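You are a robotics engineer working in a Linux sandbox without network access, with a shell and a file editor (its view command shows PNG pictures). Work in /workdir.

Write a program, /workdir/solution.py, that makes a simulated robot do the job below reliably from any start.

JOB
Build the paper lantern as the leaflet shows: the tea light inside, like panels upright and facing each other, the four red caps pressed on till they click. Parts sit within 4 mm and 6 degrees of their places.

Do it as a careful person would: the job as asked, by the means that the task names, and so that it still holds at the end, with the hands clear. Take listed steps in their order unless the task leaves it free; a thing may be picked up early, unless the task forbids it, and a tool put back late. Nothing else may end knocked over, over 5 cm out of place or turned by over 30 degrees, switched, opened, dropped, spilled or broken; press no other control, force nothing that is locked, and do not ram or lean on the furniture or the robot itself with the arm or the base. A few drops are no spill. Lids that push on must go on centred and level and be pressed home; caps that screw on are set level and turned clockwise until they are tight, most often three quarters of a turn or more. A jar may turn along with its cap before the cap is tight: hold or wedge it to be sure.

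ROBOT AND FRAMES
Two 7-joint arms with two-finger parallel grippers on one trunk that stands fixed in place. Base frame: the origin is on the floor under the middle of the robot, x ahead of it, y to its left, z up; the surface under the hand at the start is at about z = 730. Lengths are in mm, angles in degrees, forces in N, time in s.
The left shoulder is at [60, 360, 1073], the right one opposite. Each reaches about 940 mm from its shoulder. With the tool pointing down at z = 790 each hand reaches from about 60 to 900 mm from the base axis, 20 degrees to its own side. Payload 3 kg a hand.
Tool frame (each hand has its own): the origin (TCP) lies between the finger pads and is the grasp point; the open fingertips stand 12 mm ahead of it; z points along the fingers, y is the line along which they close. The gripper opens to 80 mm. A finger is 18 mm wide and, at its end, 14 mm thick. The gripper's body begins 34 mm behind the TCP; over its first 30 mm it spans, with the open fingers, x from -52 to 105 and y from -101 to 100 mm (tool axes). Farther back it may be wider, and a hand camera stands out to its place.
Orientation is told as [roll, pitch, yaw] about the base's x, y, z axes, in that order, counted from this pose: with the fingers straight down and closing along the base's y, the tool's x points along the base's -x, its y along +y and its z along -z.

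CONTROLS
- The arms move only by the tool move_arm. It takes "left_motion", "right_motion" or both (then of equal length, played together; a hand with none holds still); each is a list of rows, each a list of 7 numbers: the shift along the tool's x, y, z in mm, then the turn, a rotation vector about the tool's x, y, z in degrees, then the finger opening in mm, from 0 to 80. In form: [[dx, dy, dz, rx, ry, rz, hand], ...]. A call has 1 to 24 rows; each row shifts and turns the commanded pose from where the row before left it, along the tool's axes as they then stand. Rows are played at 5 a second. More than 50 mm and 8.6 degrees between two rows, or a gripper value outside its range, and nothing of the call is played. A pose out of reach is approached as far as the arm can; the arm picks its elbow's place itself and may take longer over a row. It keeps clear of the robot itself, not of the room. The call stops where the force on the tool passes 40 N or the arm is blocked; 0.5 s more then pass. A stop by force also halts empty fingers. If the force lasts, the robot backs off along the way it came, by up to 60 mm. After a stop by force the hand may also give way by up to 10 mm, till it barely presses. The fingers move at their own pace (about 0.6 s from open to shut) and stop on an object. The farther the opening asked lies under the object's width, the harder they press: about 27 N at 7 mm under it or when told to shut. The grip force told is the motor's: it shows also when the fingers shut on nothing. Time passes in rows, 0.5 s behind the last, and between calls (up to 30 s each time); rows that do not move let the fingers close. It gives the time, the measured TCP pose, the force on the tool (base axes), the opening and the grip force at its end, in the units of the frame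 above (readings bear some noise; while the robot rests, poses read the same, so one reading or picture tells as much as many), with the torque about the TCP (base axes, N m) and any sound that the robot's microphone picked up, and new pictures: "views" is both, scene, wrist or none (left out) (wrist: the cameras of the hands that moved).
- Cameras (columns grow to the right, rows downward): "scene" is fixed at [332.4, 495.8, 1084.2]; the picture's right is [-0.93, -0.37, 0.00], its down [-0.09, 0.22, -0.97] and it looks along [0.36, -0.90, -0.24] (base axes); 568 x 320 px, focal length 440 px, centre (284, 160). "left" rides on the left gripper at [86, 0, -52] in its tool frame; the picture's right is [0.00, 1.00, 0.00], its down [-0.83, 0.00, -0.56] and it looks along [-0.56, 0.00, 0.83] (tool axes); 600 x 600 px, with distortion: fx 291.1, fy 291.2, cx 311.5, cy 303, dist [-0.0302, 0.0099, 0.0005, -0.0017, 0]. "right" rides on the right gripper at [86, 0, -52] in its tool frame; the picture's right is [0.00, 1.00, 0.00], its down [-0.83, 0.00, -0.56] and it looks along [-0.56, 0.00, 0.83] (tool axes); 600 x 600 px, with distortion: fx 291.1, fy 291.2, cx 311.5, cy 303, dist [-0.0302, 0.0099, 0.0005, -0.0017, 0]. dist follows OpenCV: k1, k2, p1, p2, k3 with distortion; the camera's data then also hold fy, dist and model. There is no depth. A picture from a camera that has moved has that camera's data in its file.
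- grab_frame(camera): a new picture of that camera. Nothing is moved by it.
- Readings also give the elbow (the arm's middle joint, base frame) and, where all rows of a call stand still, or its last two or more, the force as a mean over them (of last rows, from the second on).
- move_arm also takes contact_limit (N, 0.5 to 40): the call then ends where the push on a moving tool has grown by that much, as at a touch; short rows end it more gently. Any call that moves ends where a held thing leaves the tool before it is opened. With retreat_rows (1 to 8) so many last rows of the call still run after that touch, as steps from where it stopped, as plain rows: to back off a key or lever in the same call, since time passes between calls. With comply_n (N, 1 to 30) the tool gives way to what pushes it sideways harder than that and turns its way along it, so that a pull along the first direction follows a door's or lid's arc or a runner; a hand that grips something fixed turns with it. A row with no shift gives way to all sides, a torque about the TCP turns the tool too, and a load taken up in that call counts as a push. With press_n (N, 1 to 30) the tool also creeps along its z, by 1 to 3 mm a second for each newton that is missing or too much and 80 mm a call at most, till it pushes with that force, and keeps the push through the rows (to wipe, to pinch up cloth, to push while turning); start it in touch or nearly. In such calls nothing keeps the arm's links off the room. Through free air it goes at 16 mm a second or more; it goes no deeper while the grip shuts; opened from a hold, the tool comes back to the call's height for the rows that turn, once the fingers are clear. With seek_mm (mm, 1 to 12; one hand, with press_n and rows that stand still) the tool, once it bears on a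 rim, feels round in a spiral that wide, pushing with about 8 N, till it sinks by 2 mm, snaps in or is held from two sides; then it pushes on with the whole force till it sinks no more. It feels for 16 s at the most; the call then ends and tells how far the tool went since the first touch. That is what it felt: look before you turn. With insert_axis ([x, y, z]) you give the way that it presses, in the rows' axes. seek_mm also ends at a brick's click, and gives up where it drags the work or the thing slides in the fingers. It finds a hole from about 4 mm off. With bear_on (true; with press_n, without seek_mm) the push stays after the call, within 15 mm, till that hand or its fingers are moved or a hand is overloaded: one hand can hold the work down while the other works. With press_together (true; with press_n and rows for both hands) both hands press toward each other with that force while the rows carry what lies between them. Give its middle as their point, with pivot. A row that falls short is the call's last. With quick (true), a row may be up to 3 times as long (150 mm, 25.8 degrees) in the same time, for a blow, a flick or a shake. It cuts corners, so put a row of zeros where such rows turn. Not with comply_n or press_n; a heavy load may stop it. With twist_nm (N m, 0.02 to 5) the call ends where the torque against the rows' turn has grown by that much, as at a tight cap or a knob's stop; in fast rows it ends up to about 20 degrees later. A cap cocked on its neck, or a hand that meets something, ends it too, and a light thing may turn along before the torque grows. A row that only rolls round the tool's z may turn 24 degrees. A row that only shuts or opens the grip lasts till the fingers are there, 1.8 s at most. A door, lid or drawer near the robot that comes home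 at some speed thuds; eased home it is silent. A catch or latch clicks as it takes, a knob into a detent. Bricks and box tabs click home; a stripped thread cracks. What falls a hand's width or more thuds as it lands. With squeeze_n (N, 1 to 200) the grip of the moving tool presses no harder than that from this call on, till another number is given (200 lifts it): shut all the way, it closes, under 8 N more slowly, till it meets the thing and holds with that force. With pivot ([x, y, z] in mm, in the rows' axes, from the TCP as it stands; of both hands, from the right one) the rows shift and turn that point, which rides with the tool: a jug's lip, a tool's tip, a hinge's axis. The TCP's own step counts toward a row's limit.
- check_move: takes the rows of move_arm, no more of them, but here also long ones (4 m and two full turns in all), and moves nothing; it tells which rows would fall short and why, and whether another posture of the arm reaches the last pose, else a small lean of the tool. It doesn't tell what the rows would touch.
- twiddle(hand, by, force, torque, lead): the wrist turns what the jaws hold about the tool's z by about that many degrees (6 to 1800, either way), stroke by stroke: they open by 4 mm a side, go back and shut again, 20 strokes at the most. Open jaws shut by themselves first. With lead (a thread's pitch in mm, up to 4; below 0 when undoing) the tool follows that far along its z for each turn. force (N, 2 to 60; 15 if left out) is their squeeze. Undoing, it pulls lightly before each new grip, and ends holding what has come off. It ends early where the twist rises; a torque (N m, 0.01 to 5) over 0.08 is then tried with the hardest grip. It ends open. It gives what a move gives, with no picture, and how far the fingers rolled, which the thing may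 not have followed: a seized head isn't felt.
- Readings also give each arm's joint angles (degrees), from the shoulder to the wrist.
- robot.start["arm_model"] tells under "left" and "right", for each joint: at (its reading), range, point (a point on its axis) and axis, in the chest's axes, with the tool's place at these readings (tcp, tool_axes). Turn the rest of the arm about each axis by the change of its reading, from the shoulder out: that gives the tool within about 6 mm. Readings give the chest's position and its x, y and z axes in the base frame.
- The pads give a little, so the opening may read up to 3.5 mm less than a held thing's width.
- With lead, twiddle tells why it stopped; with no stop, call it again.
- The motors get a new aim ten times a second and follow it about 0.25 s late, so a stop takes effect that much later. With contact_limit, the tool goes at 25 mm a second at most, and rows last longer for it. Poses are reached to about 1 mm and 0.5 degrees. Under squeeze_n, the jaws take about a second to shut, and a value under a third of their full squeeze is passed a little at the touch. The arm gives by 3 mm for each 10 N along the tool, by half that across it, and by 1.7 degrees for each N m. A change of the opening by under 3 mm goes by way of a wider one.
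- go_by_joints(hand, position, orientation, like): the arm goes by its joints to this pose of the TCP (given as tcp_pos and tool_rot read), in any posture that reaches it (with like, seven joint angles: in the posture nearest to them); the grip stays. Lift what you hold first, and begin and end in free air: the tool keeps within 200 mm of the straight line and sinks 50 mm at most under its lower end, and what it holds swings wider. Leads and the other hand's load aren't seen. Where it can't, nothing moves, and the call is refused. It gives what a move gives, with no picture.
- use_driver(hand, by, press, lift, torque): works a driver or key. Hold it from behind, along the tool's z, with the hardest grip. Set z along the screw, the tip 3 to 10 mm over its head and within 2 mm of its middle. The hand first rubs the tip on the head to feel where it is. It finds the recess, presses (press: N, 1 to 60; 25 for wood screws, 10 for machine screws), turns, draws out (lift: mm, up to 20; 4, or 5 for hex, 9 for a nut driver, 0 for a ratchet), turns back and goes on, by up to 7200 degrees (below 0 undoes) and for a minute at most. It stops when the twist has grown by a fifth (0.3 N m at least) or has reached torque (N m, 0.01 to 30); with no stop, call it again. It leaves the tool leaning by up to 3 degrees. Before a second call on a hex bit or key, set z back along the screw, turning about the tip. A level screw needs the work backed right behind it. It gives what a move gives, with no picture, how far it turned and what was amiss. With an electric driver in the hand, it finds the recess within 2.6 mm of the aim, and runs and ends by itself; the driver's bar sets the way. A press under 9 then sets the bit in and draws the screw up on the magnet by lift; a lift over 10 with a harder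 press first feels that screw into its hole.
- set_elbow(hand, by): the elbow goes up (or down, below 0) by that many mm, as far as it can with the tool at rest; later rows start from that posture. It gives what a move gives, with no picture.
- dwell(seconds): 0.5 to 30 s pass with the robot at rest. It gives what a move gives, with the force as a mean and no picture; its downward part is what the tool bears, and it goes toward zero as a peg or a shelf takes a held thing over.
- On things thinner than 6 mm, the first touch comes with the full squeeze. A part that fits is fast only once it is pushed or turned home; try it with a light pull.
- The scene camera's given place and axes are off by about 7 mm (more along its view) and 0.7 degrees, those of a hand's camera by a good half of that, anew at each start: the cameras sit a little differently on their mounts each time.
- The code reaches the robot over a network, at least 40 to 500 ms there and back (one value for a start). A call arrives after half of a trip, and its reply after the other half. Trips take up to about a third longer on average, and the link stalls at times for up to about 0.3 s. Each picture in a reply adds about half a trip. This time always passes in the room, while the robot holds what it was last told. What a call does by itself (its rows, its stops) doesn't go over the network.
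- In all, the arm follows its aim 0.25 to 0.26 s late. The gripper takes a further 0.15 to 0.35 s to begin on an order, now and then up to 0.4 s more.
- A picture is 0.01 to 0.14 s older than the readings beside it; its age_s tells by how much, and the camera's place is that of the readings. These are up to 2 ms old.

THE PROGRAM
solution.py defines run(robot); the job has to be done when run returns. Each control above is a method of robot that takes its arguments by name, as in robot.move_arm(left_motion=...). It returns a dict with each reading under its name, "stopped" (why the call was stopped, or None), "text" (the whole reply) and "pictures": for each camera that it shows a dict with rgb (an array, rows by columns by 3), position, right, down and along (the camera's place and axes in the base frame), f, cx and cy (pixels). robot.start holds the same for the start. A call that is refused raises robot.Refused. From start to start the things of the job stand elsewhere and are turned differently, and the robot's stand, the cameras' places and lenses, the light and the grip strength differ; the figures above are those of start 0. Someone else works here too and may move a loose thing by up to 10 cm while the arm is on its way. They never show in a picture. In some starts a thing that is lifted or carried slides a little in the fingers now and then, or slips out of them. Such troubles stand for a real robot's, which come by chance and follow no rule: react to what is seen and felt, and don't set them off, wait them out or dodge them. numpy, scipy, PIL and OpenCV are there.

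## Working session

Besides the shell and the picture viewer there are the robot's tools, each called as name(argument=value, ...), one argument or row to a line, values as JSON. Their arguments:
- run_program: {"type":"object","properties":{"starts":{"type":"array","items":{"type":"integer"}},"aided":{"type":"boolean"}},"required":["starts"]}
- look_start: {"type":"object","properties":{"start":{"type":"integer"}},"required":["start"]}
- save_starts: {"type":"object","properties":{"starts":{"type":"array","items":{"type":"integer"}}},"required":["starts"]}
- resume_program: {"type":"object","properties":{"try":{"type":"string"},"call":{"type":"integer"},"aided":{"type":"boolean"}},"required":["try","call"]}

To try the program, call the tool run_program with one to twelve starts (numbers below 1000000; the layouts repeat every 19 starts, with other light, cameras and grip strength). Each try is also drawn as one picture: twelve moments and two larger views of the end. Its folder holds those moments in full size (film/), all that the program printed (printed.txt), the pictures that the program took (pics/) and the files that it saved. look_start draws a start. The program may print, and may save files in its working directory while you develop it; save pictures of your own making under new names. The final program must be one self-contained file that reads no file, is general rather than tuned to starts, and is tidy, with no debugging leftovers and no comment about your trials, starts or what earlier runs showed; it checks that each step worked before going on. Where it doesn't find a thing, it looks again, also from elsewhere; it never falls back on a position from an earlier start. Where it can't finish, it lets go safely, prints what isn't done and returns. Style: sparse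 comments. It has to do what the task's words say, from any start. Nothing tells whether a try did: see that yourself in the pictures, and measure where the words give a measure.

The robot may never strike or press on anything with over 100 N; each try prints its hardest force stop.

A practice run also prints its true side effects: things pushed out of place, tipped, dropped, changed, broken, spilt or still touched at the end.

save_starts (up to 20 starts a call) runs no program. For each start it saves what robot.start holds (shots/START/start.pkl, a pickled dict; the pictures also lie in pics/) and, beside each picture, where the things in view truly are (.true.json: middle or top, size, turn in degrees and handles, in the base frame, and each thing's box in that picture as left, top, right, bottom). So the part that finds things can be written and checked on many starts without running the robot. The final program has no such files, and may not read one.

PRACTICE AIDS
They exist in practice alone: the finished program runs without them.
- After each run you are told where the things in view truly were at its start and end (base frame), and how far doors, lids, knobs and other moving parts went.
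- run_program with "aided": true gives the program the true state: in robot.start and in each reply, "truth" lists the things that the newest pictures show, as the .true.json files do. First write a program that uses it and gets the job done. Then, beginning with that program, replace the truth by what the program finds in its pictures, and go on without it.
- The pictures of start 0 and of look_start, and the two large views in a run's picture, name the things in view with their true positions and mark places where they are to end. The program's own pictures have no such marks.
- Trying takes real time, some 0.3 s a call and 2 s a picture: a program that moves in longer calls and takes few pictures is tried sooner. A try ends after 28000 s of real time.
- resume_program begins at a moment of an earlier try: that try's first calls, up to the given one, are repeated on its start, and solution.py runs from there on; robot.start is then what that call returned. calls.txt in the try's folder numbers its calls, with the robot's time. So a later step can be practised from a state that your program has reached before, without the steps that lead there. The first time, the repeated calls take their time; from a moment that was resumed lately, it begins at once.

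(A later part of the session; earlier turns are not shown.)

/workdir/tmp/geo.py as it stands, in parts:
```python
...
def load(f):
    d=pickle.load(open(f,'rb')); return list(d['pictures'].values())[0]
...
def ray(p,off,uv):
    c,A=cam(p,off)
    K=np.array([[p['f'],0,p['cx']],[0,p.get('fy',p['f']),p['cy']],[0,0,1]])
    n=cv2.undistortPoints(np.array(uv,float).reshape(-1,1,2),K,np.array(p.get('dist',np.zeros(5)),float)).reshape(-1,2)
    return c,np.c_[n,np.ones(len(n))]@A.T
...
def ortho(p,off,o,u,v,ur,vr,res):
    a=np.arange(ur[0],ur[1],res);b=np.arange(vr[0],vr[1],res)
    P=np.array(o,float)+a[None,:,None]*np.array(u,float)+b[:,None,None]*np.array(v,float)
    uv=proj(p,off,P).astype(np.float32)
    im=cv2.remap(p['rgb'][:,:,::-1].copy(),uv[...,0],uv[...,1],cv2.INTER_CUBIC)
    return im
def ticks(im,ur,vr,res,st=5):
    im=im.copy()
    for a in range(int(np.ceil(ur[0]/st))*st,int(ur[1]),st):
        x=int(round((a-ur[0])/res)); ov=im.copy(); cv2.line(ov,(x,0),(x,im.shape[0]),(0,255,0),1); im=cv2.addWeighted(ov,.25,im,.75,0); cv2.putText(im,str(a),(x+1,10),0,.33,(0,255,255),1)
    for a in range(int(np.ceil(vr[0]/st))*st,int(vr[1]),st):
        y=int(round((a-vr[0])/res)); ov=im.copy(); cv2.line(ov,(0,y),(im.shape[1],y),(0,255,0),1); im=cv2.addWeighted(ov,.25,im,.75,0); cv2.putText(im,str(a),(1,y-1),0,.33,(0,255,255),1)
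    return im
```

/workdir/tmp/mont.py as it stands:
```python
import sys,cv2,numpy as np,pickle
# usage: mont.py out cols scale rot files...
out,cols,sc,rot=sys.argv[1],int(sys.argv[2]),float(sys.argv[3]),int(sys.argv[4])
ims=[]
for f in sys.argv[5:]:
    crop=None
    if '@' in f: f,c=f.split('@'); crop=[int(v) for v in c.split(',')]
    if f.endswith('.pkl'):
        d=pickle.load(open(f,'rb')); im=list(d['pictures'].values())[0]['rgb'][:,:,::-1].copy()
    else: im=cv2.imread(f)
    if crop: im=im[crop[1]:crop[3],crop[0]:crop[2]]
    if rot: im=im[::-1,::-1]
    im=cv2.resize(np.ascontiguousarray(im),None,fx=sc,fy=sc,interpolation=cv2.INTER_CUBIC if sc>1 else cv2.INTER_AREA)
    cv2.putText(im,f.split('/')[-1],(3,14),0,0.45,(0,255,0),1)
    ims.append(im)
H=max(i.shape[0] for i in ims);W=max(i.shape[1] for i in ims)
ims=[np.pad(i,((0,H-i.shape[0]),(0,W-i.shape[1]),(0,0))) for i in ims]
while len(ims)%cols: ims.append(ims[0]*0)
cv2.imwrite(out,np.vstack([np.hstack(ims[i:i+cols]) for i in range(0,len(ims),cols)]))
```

View /workdir/tmp/a.png

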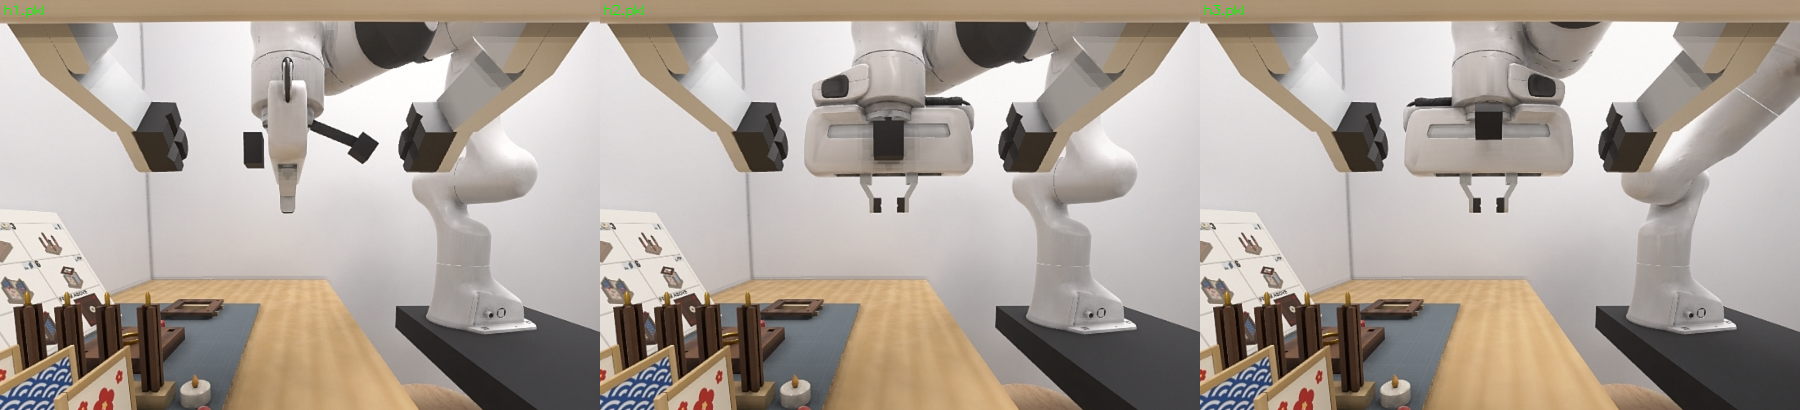

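View /workdir/tmp/b.png

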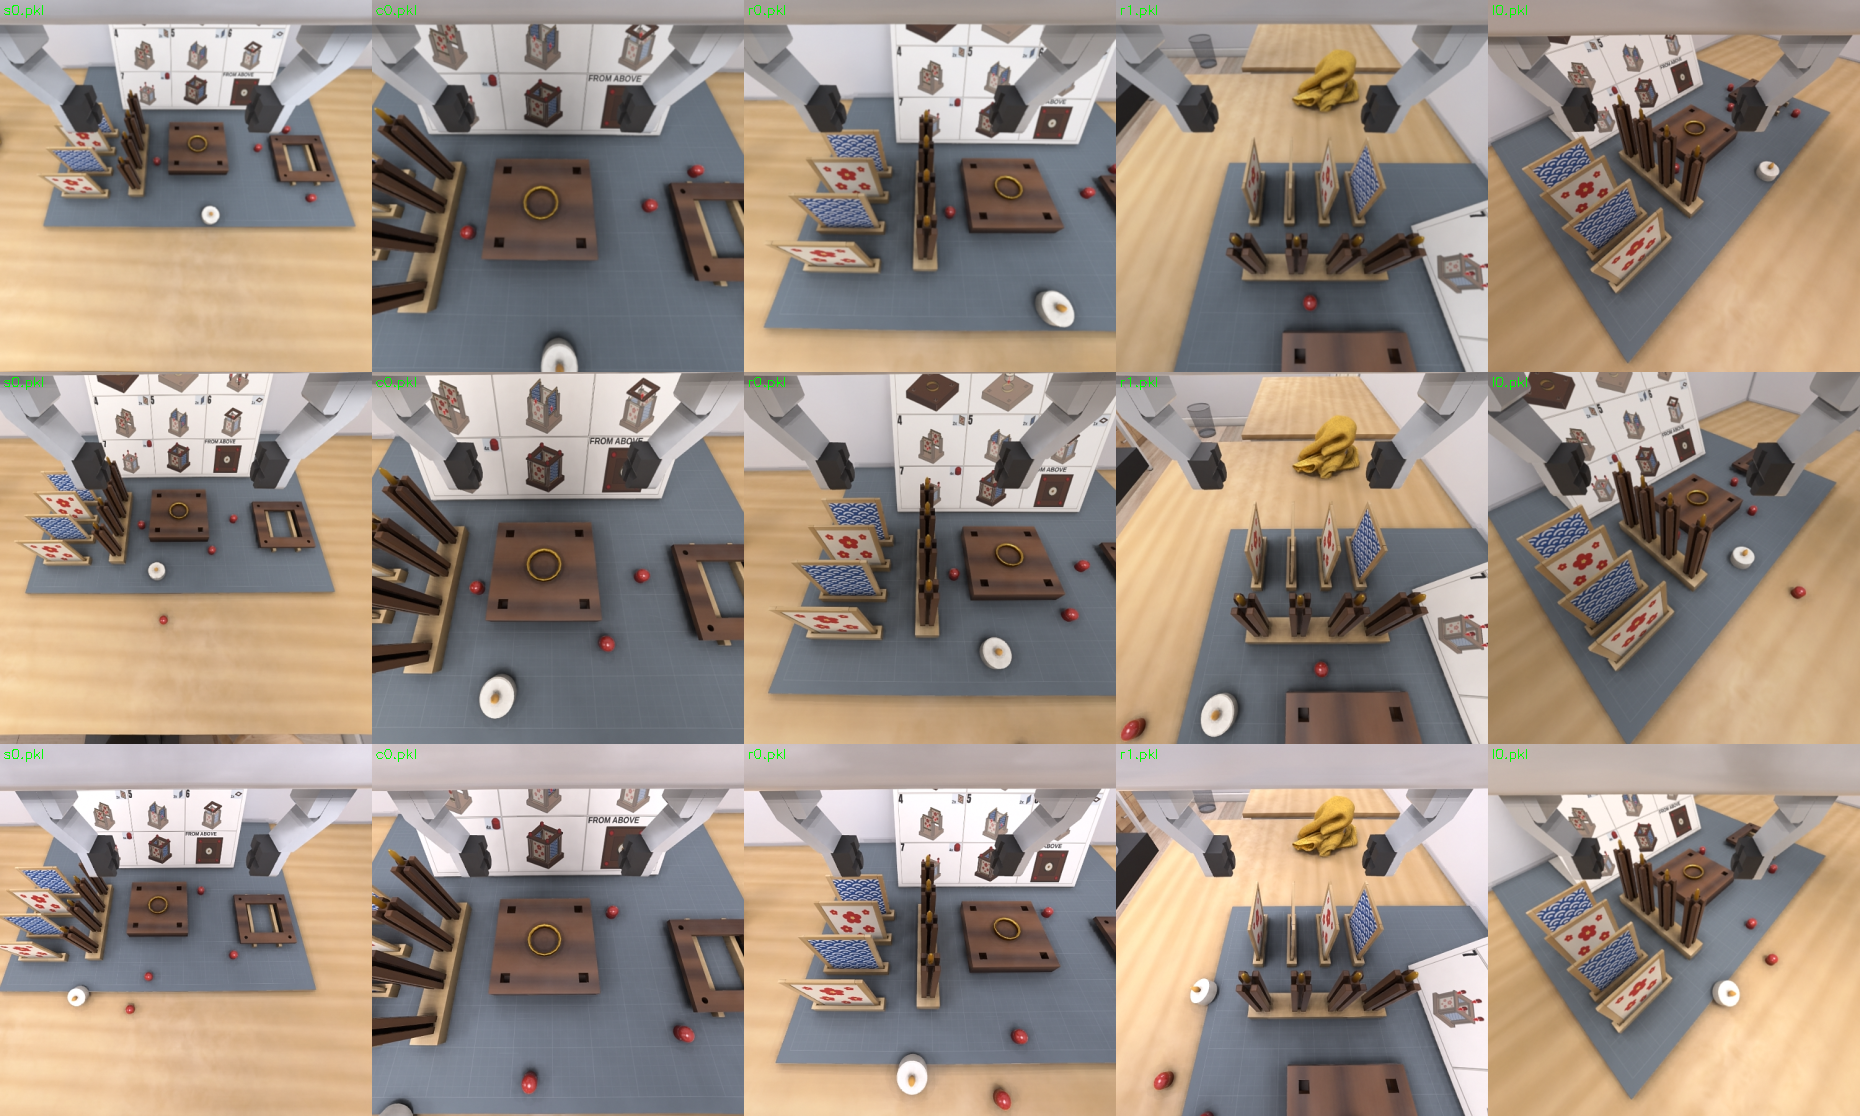

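```bash
cd /workdir; cat > tmp/m3.py <<'E'
import sys; sys.path.insert(0,'tmp')
from geo import *
off=np.load('tmp/off1.npy')
def v(f,o,u,w,ur,vr,res,st=5,gain=1.,off=off):
    im=ortho(load(f),off,o,u,w,ur,vr,res); im=(255*(im/255.)**gain).astype(np.uint8)
    return ticks(im,ur,vr,res,st)
Z=np.zeros(6)
a=v('runs/005_start3/h1.pkl',[470.8,-49,996.6],[-1,0,0],[0,0,-1],(-120,120),(-220,20),.4,20,.7,Z)
b=v('runs/005_start3/h2.pkl',[469,-49,996.8],[-1,0,0],[0,0,-1],(-120,120),(-220,20),.4,20,.7,Z)
c=v('runs/002_start1/panel1.pkl',[705,-179,749],[0,-1,0],[-1,0,0],(-340,-100),(-40,200),.4,20,1,Z)
d=v('runs/002_start1/over1.pkl',[705.15,-179.04,759.4],[0,-1,0],[-1,0,0],(-200,-80),(-100,160),.45,10)
e=v('runs/002_start1/over1.pkl',[705.15,-179.04,739.4],[0,-1,0],[-1,0,0],(-250,250),(-260,0),.45,20)
r=np.hstack([d,e]); t=np.hstack([a,b,c]); r=np.pad(r,((0,0),(0,t.shape[1]-r.shape[1]),(0,0)))
cv2.imwrite('tmp/a.png',np.vstack([t,r]))
# leaflet corners by triangulation
def tri(obs):
    A=np.zeros((3,3));B=np.zeros(3)
    for f,uv in obs:
        c,d=ray(load(f),off,[uv]); d=d[0]/np.linalg.norm(d); M=np.eye(3)-np.outer(d,d); A+=M;B+=M@c
    return np.linalg.solve(A,B)-[705.15,-179.04,765.4]
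cv=lambda x,y:(599-x/1.4,549-y/1.4)
R='runs/002_start1/'
print('bottom left',tri([(R+'leaf1.pkl',cv(183,444)),(R+'leaf2.pkl',cv(1030-840,513)),(R+'leaf3.pkl',cv(40,1138-630))]))
print('bottom right',tri([(R+'leaf1.pkl',cv(619,442)),(R+'leaf2.pkl',cv(1603-840,510)),(R+'leaf3.pkl',cv(603,1138-630))]))
print('P',tri([(R+'leaf1.pkl',cv(443,102)),(R+'leaf2.pkl',cv(1388-840,67)),(R+'leaf3.pkl',cv(354,700-630))]))
E
python3 tmp/m3.py
```

```text
bottom left [137.88075439 209.8430028  -20.61239521]
bottom right [ 138.02229516 -212.10502662  -21.59204488]
P [283.9931016  -34.40604471 233.77250161]
```

View /workdir/tmp/a.png

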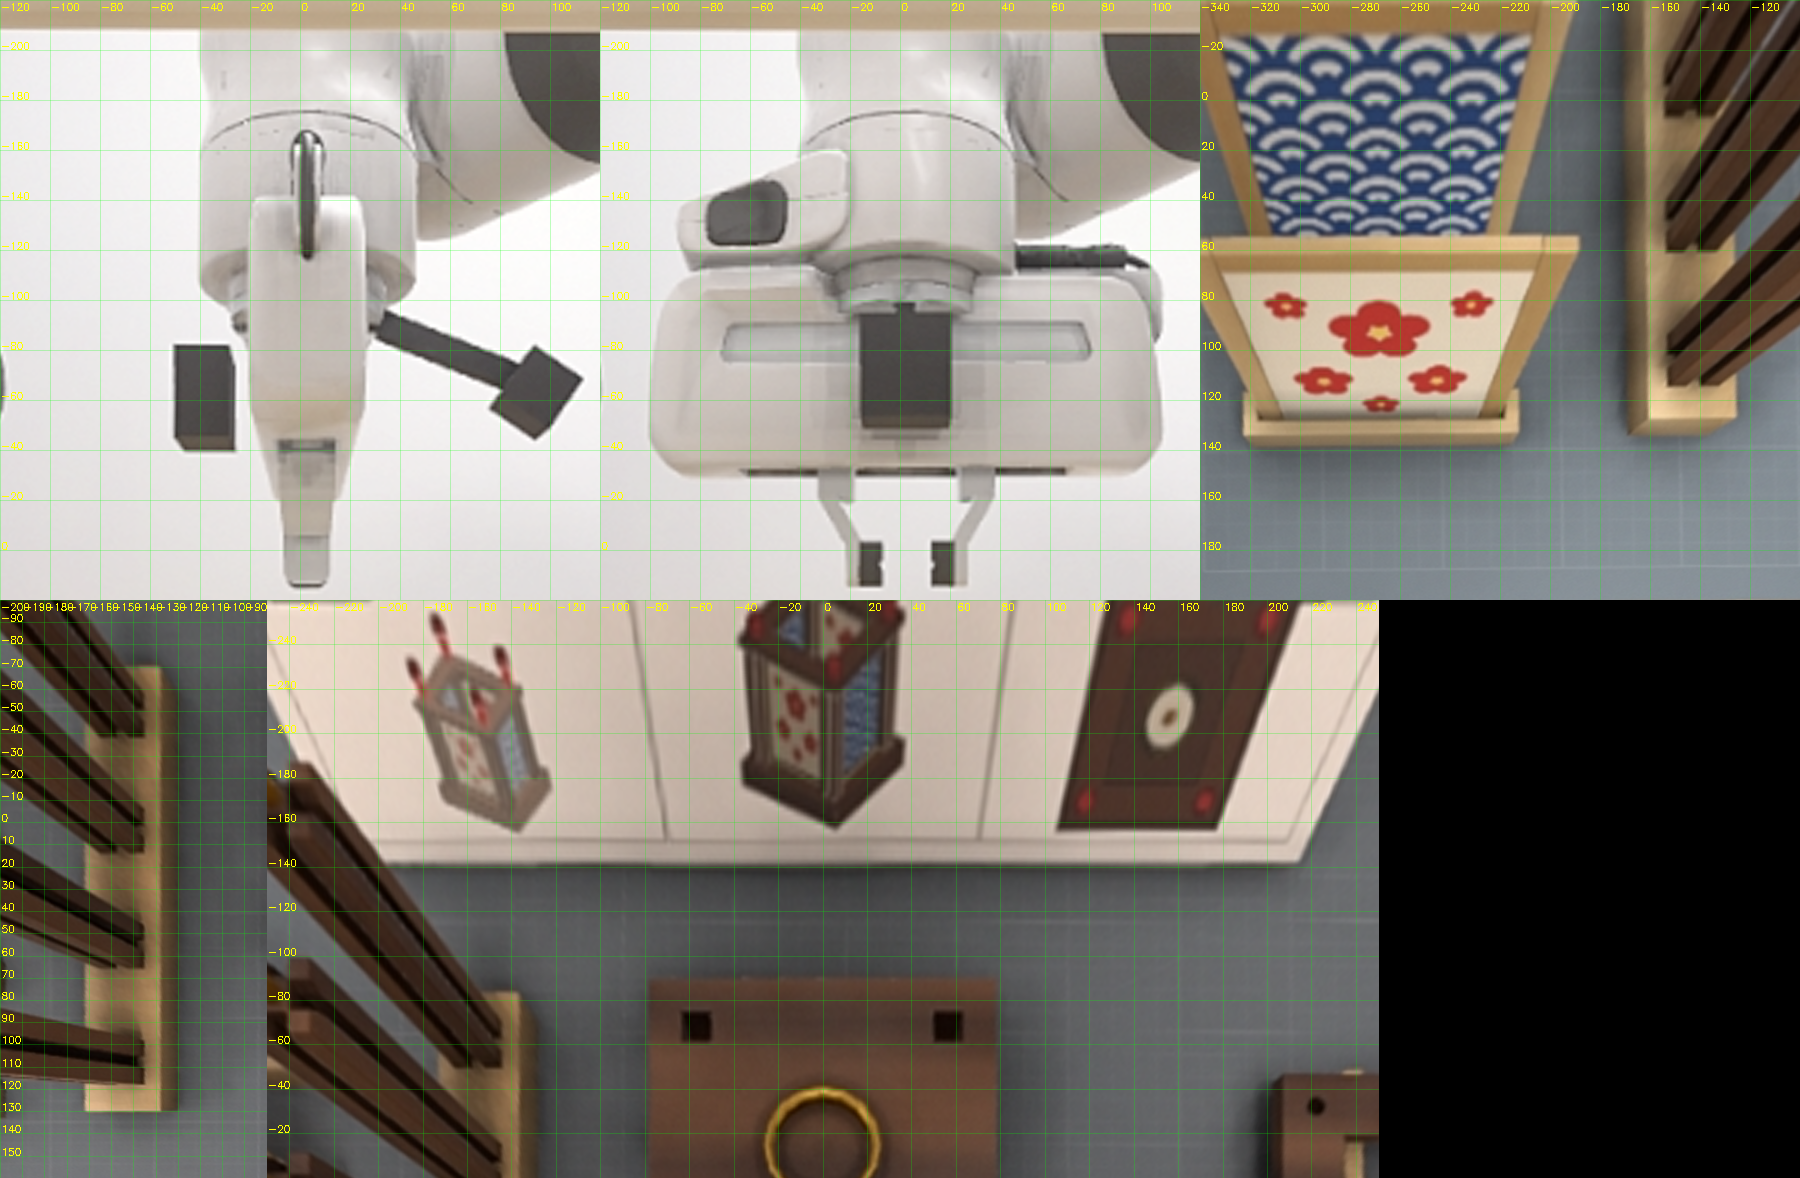

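```bash
cd /workdir; R=runs/004_start1; python3 tmp/mont.py tmp/a.png 3 1 1 $R/{end1,cap3_0,cap2_2,pan0_3,pan0_4,fr0}.pkl@0,0,600,550
```

```text
(no output)
```

View /workdir/tmp/a.png

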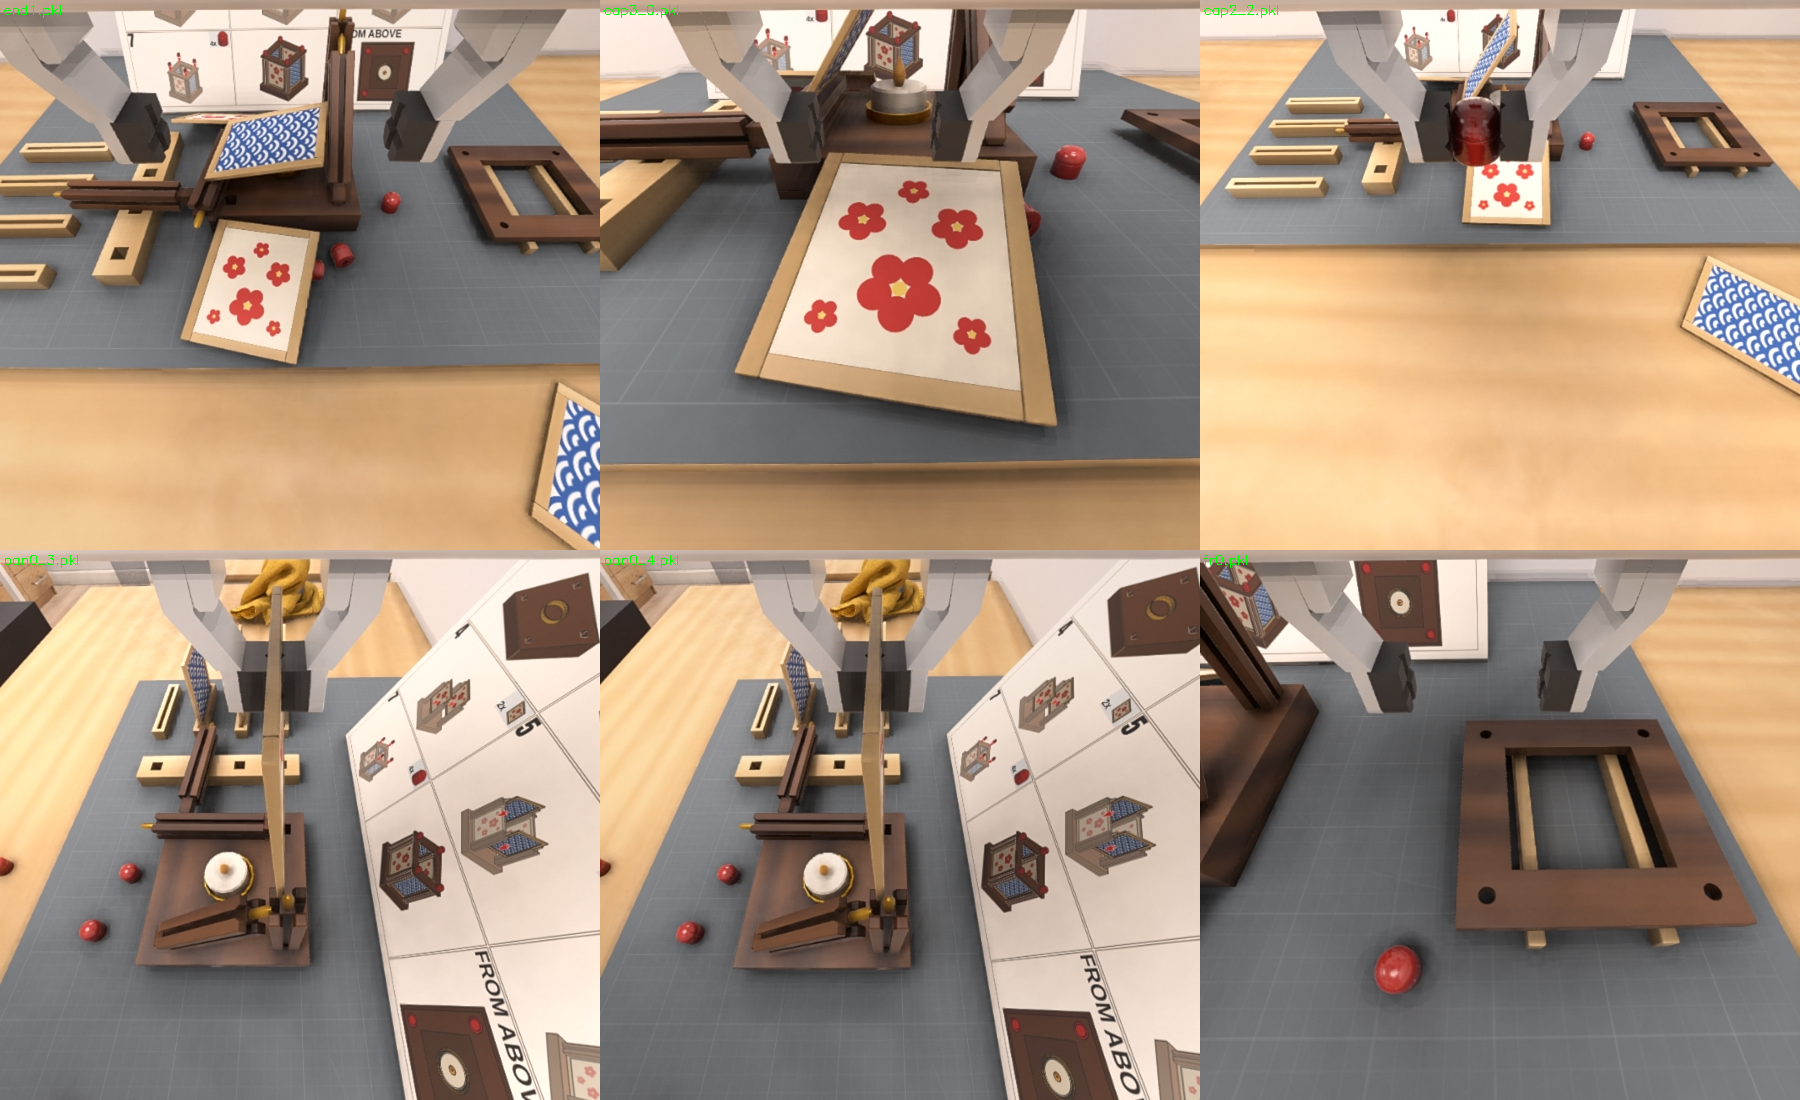

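```bash
cd /workdir; R=runs/004_start1; python3 tmp/mont.py tmp/a.png 4 .75 1 $R/{fr5,cap0_0,cap0_1,cap2_1}.pkl@0,0,600,550; python3 - <<'E'
import pickle
for n in ['fr0','fr5','cap0_0','cap0_1','cap1_0']:
    d=pickle.load(open(f'runs/004_start1/{n}.pkl','rb')); print(n,d['state']['t'],[(t['centre'],t['tilt']) for t in d['truth'] if 'cap' in t['name']])
E
sed -E "s/\{'stops so far.*//" runs/004_start1/printed.txt | sed -n '/^176 /,/^184 /p' | cut -c1-140
```

```text
fr0 253.8 [([577.0, -223.0, 748.0], 0), ([443.0, -156.0, 739.0], 0), ([597.0, -168.0, 748.0], 0), ([594.0, -349.0, 748.0], 0)]
fr5 272.9 [([577.0, -223.0, 748.0], 0), ([443.0, -156.0, 739.0], 0), ([597.0, -168.0, 748.0], 0), ([594.0, -349.0, 748.0], 0)]
cap0_0 278.0 [([577.0, -223.0, 748.0], 0), ([443.0, -156.0, 739.0], 0), ([597.0, -168.0, 748.0], 0), ([664.0, -290.0, 748.0], 0)]
cap0_1 282.6 [([577.0, -223.0, 748.0], 0), ([443.0, -156.0, 739.0], 0), ([597.0, -168.0, 748.0], 0), ([664.0, -290.0, 748.0], 0)]
cap1_0 306.0 [([577.0, -223.0, 748.0], 0), ([443.0, -156.0, 739.0], 0), ([597.0, -168.0, 748.0], 0), ([664.0, -290.0, 748.0], 0)]
176  r 272.9 [ 705.2 -126.   965.4] err [ 1.6 -0.4 -2.2] [ 0.  -0.  -0.1] F [0.1, -0.5, -0.9] gap 44.6  
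[ 0.  0. -1.]
178  r 276.0 [ 574.  -348.   959.4] err [-1.6  0.2 -0.5] [-0.2 -0.1 -0.3] F [-0.4, 0.0, 0.0] gap 39.6  
179  r 278.0 [ 584.  -348.   799.4] err [ 0.6  0.  -2.3] [-0.2 -0.1 -0.2] F [0.6, -0.3, -0.6] gap 39.6  
181  r 280.4 [ 594.  -348.   754.4] err [-0.5 -1.1 -2.2] [-0.2 -0.1 -0.3] F [0.3, -0.2, -0.2] gap 39.6  
182  r 282.6 [ 594.  -348.   754.4] err [-0.5 -1.1 -2.1] [-0.3 -0.1 -0.3] F [-0.2, -0.1, 0.1] gap 0.0  
184  r 285.2 [ 574.  -348.   939.4] err [ 0.6  0.5 -1. ] [-0.2  0.  -0.2] F [0.0, -0.1, -0.2] gap 0.0  
```

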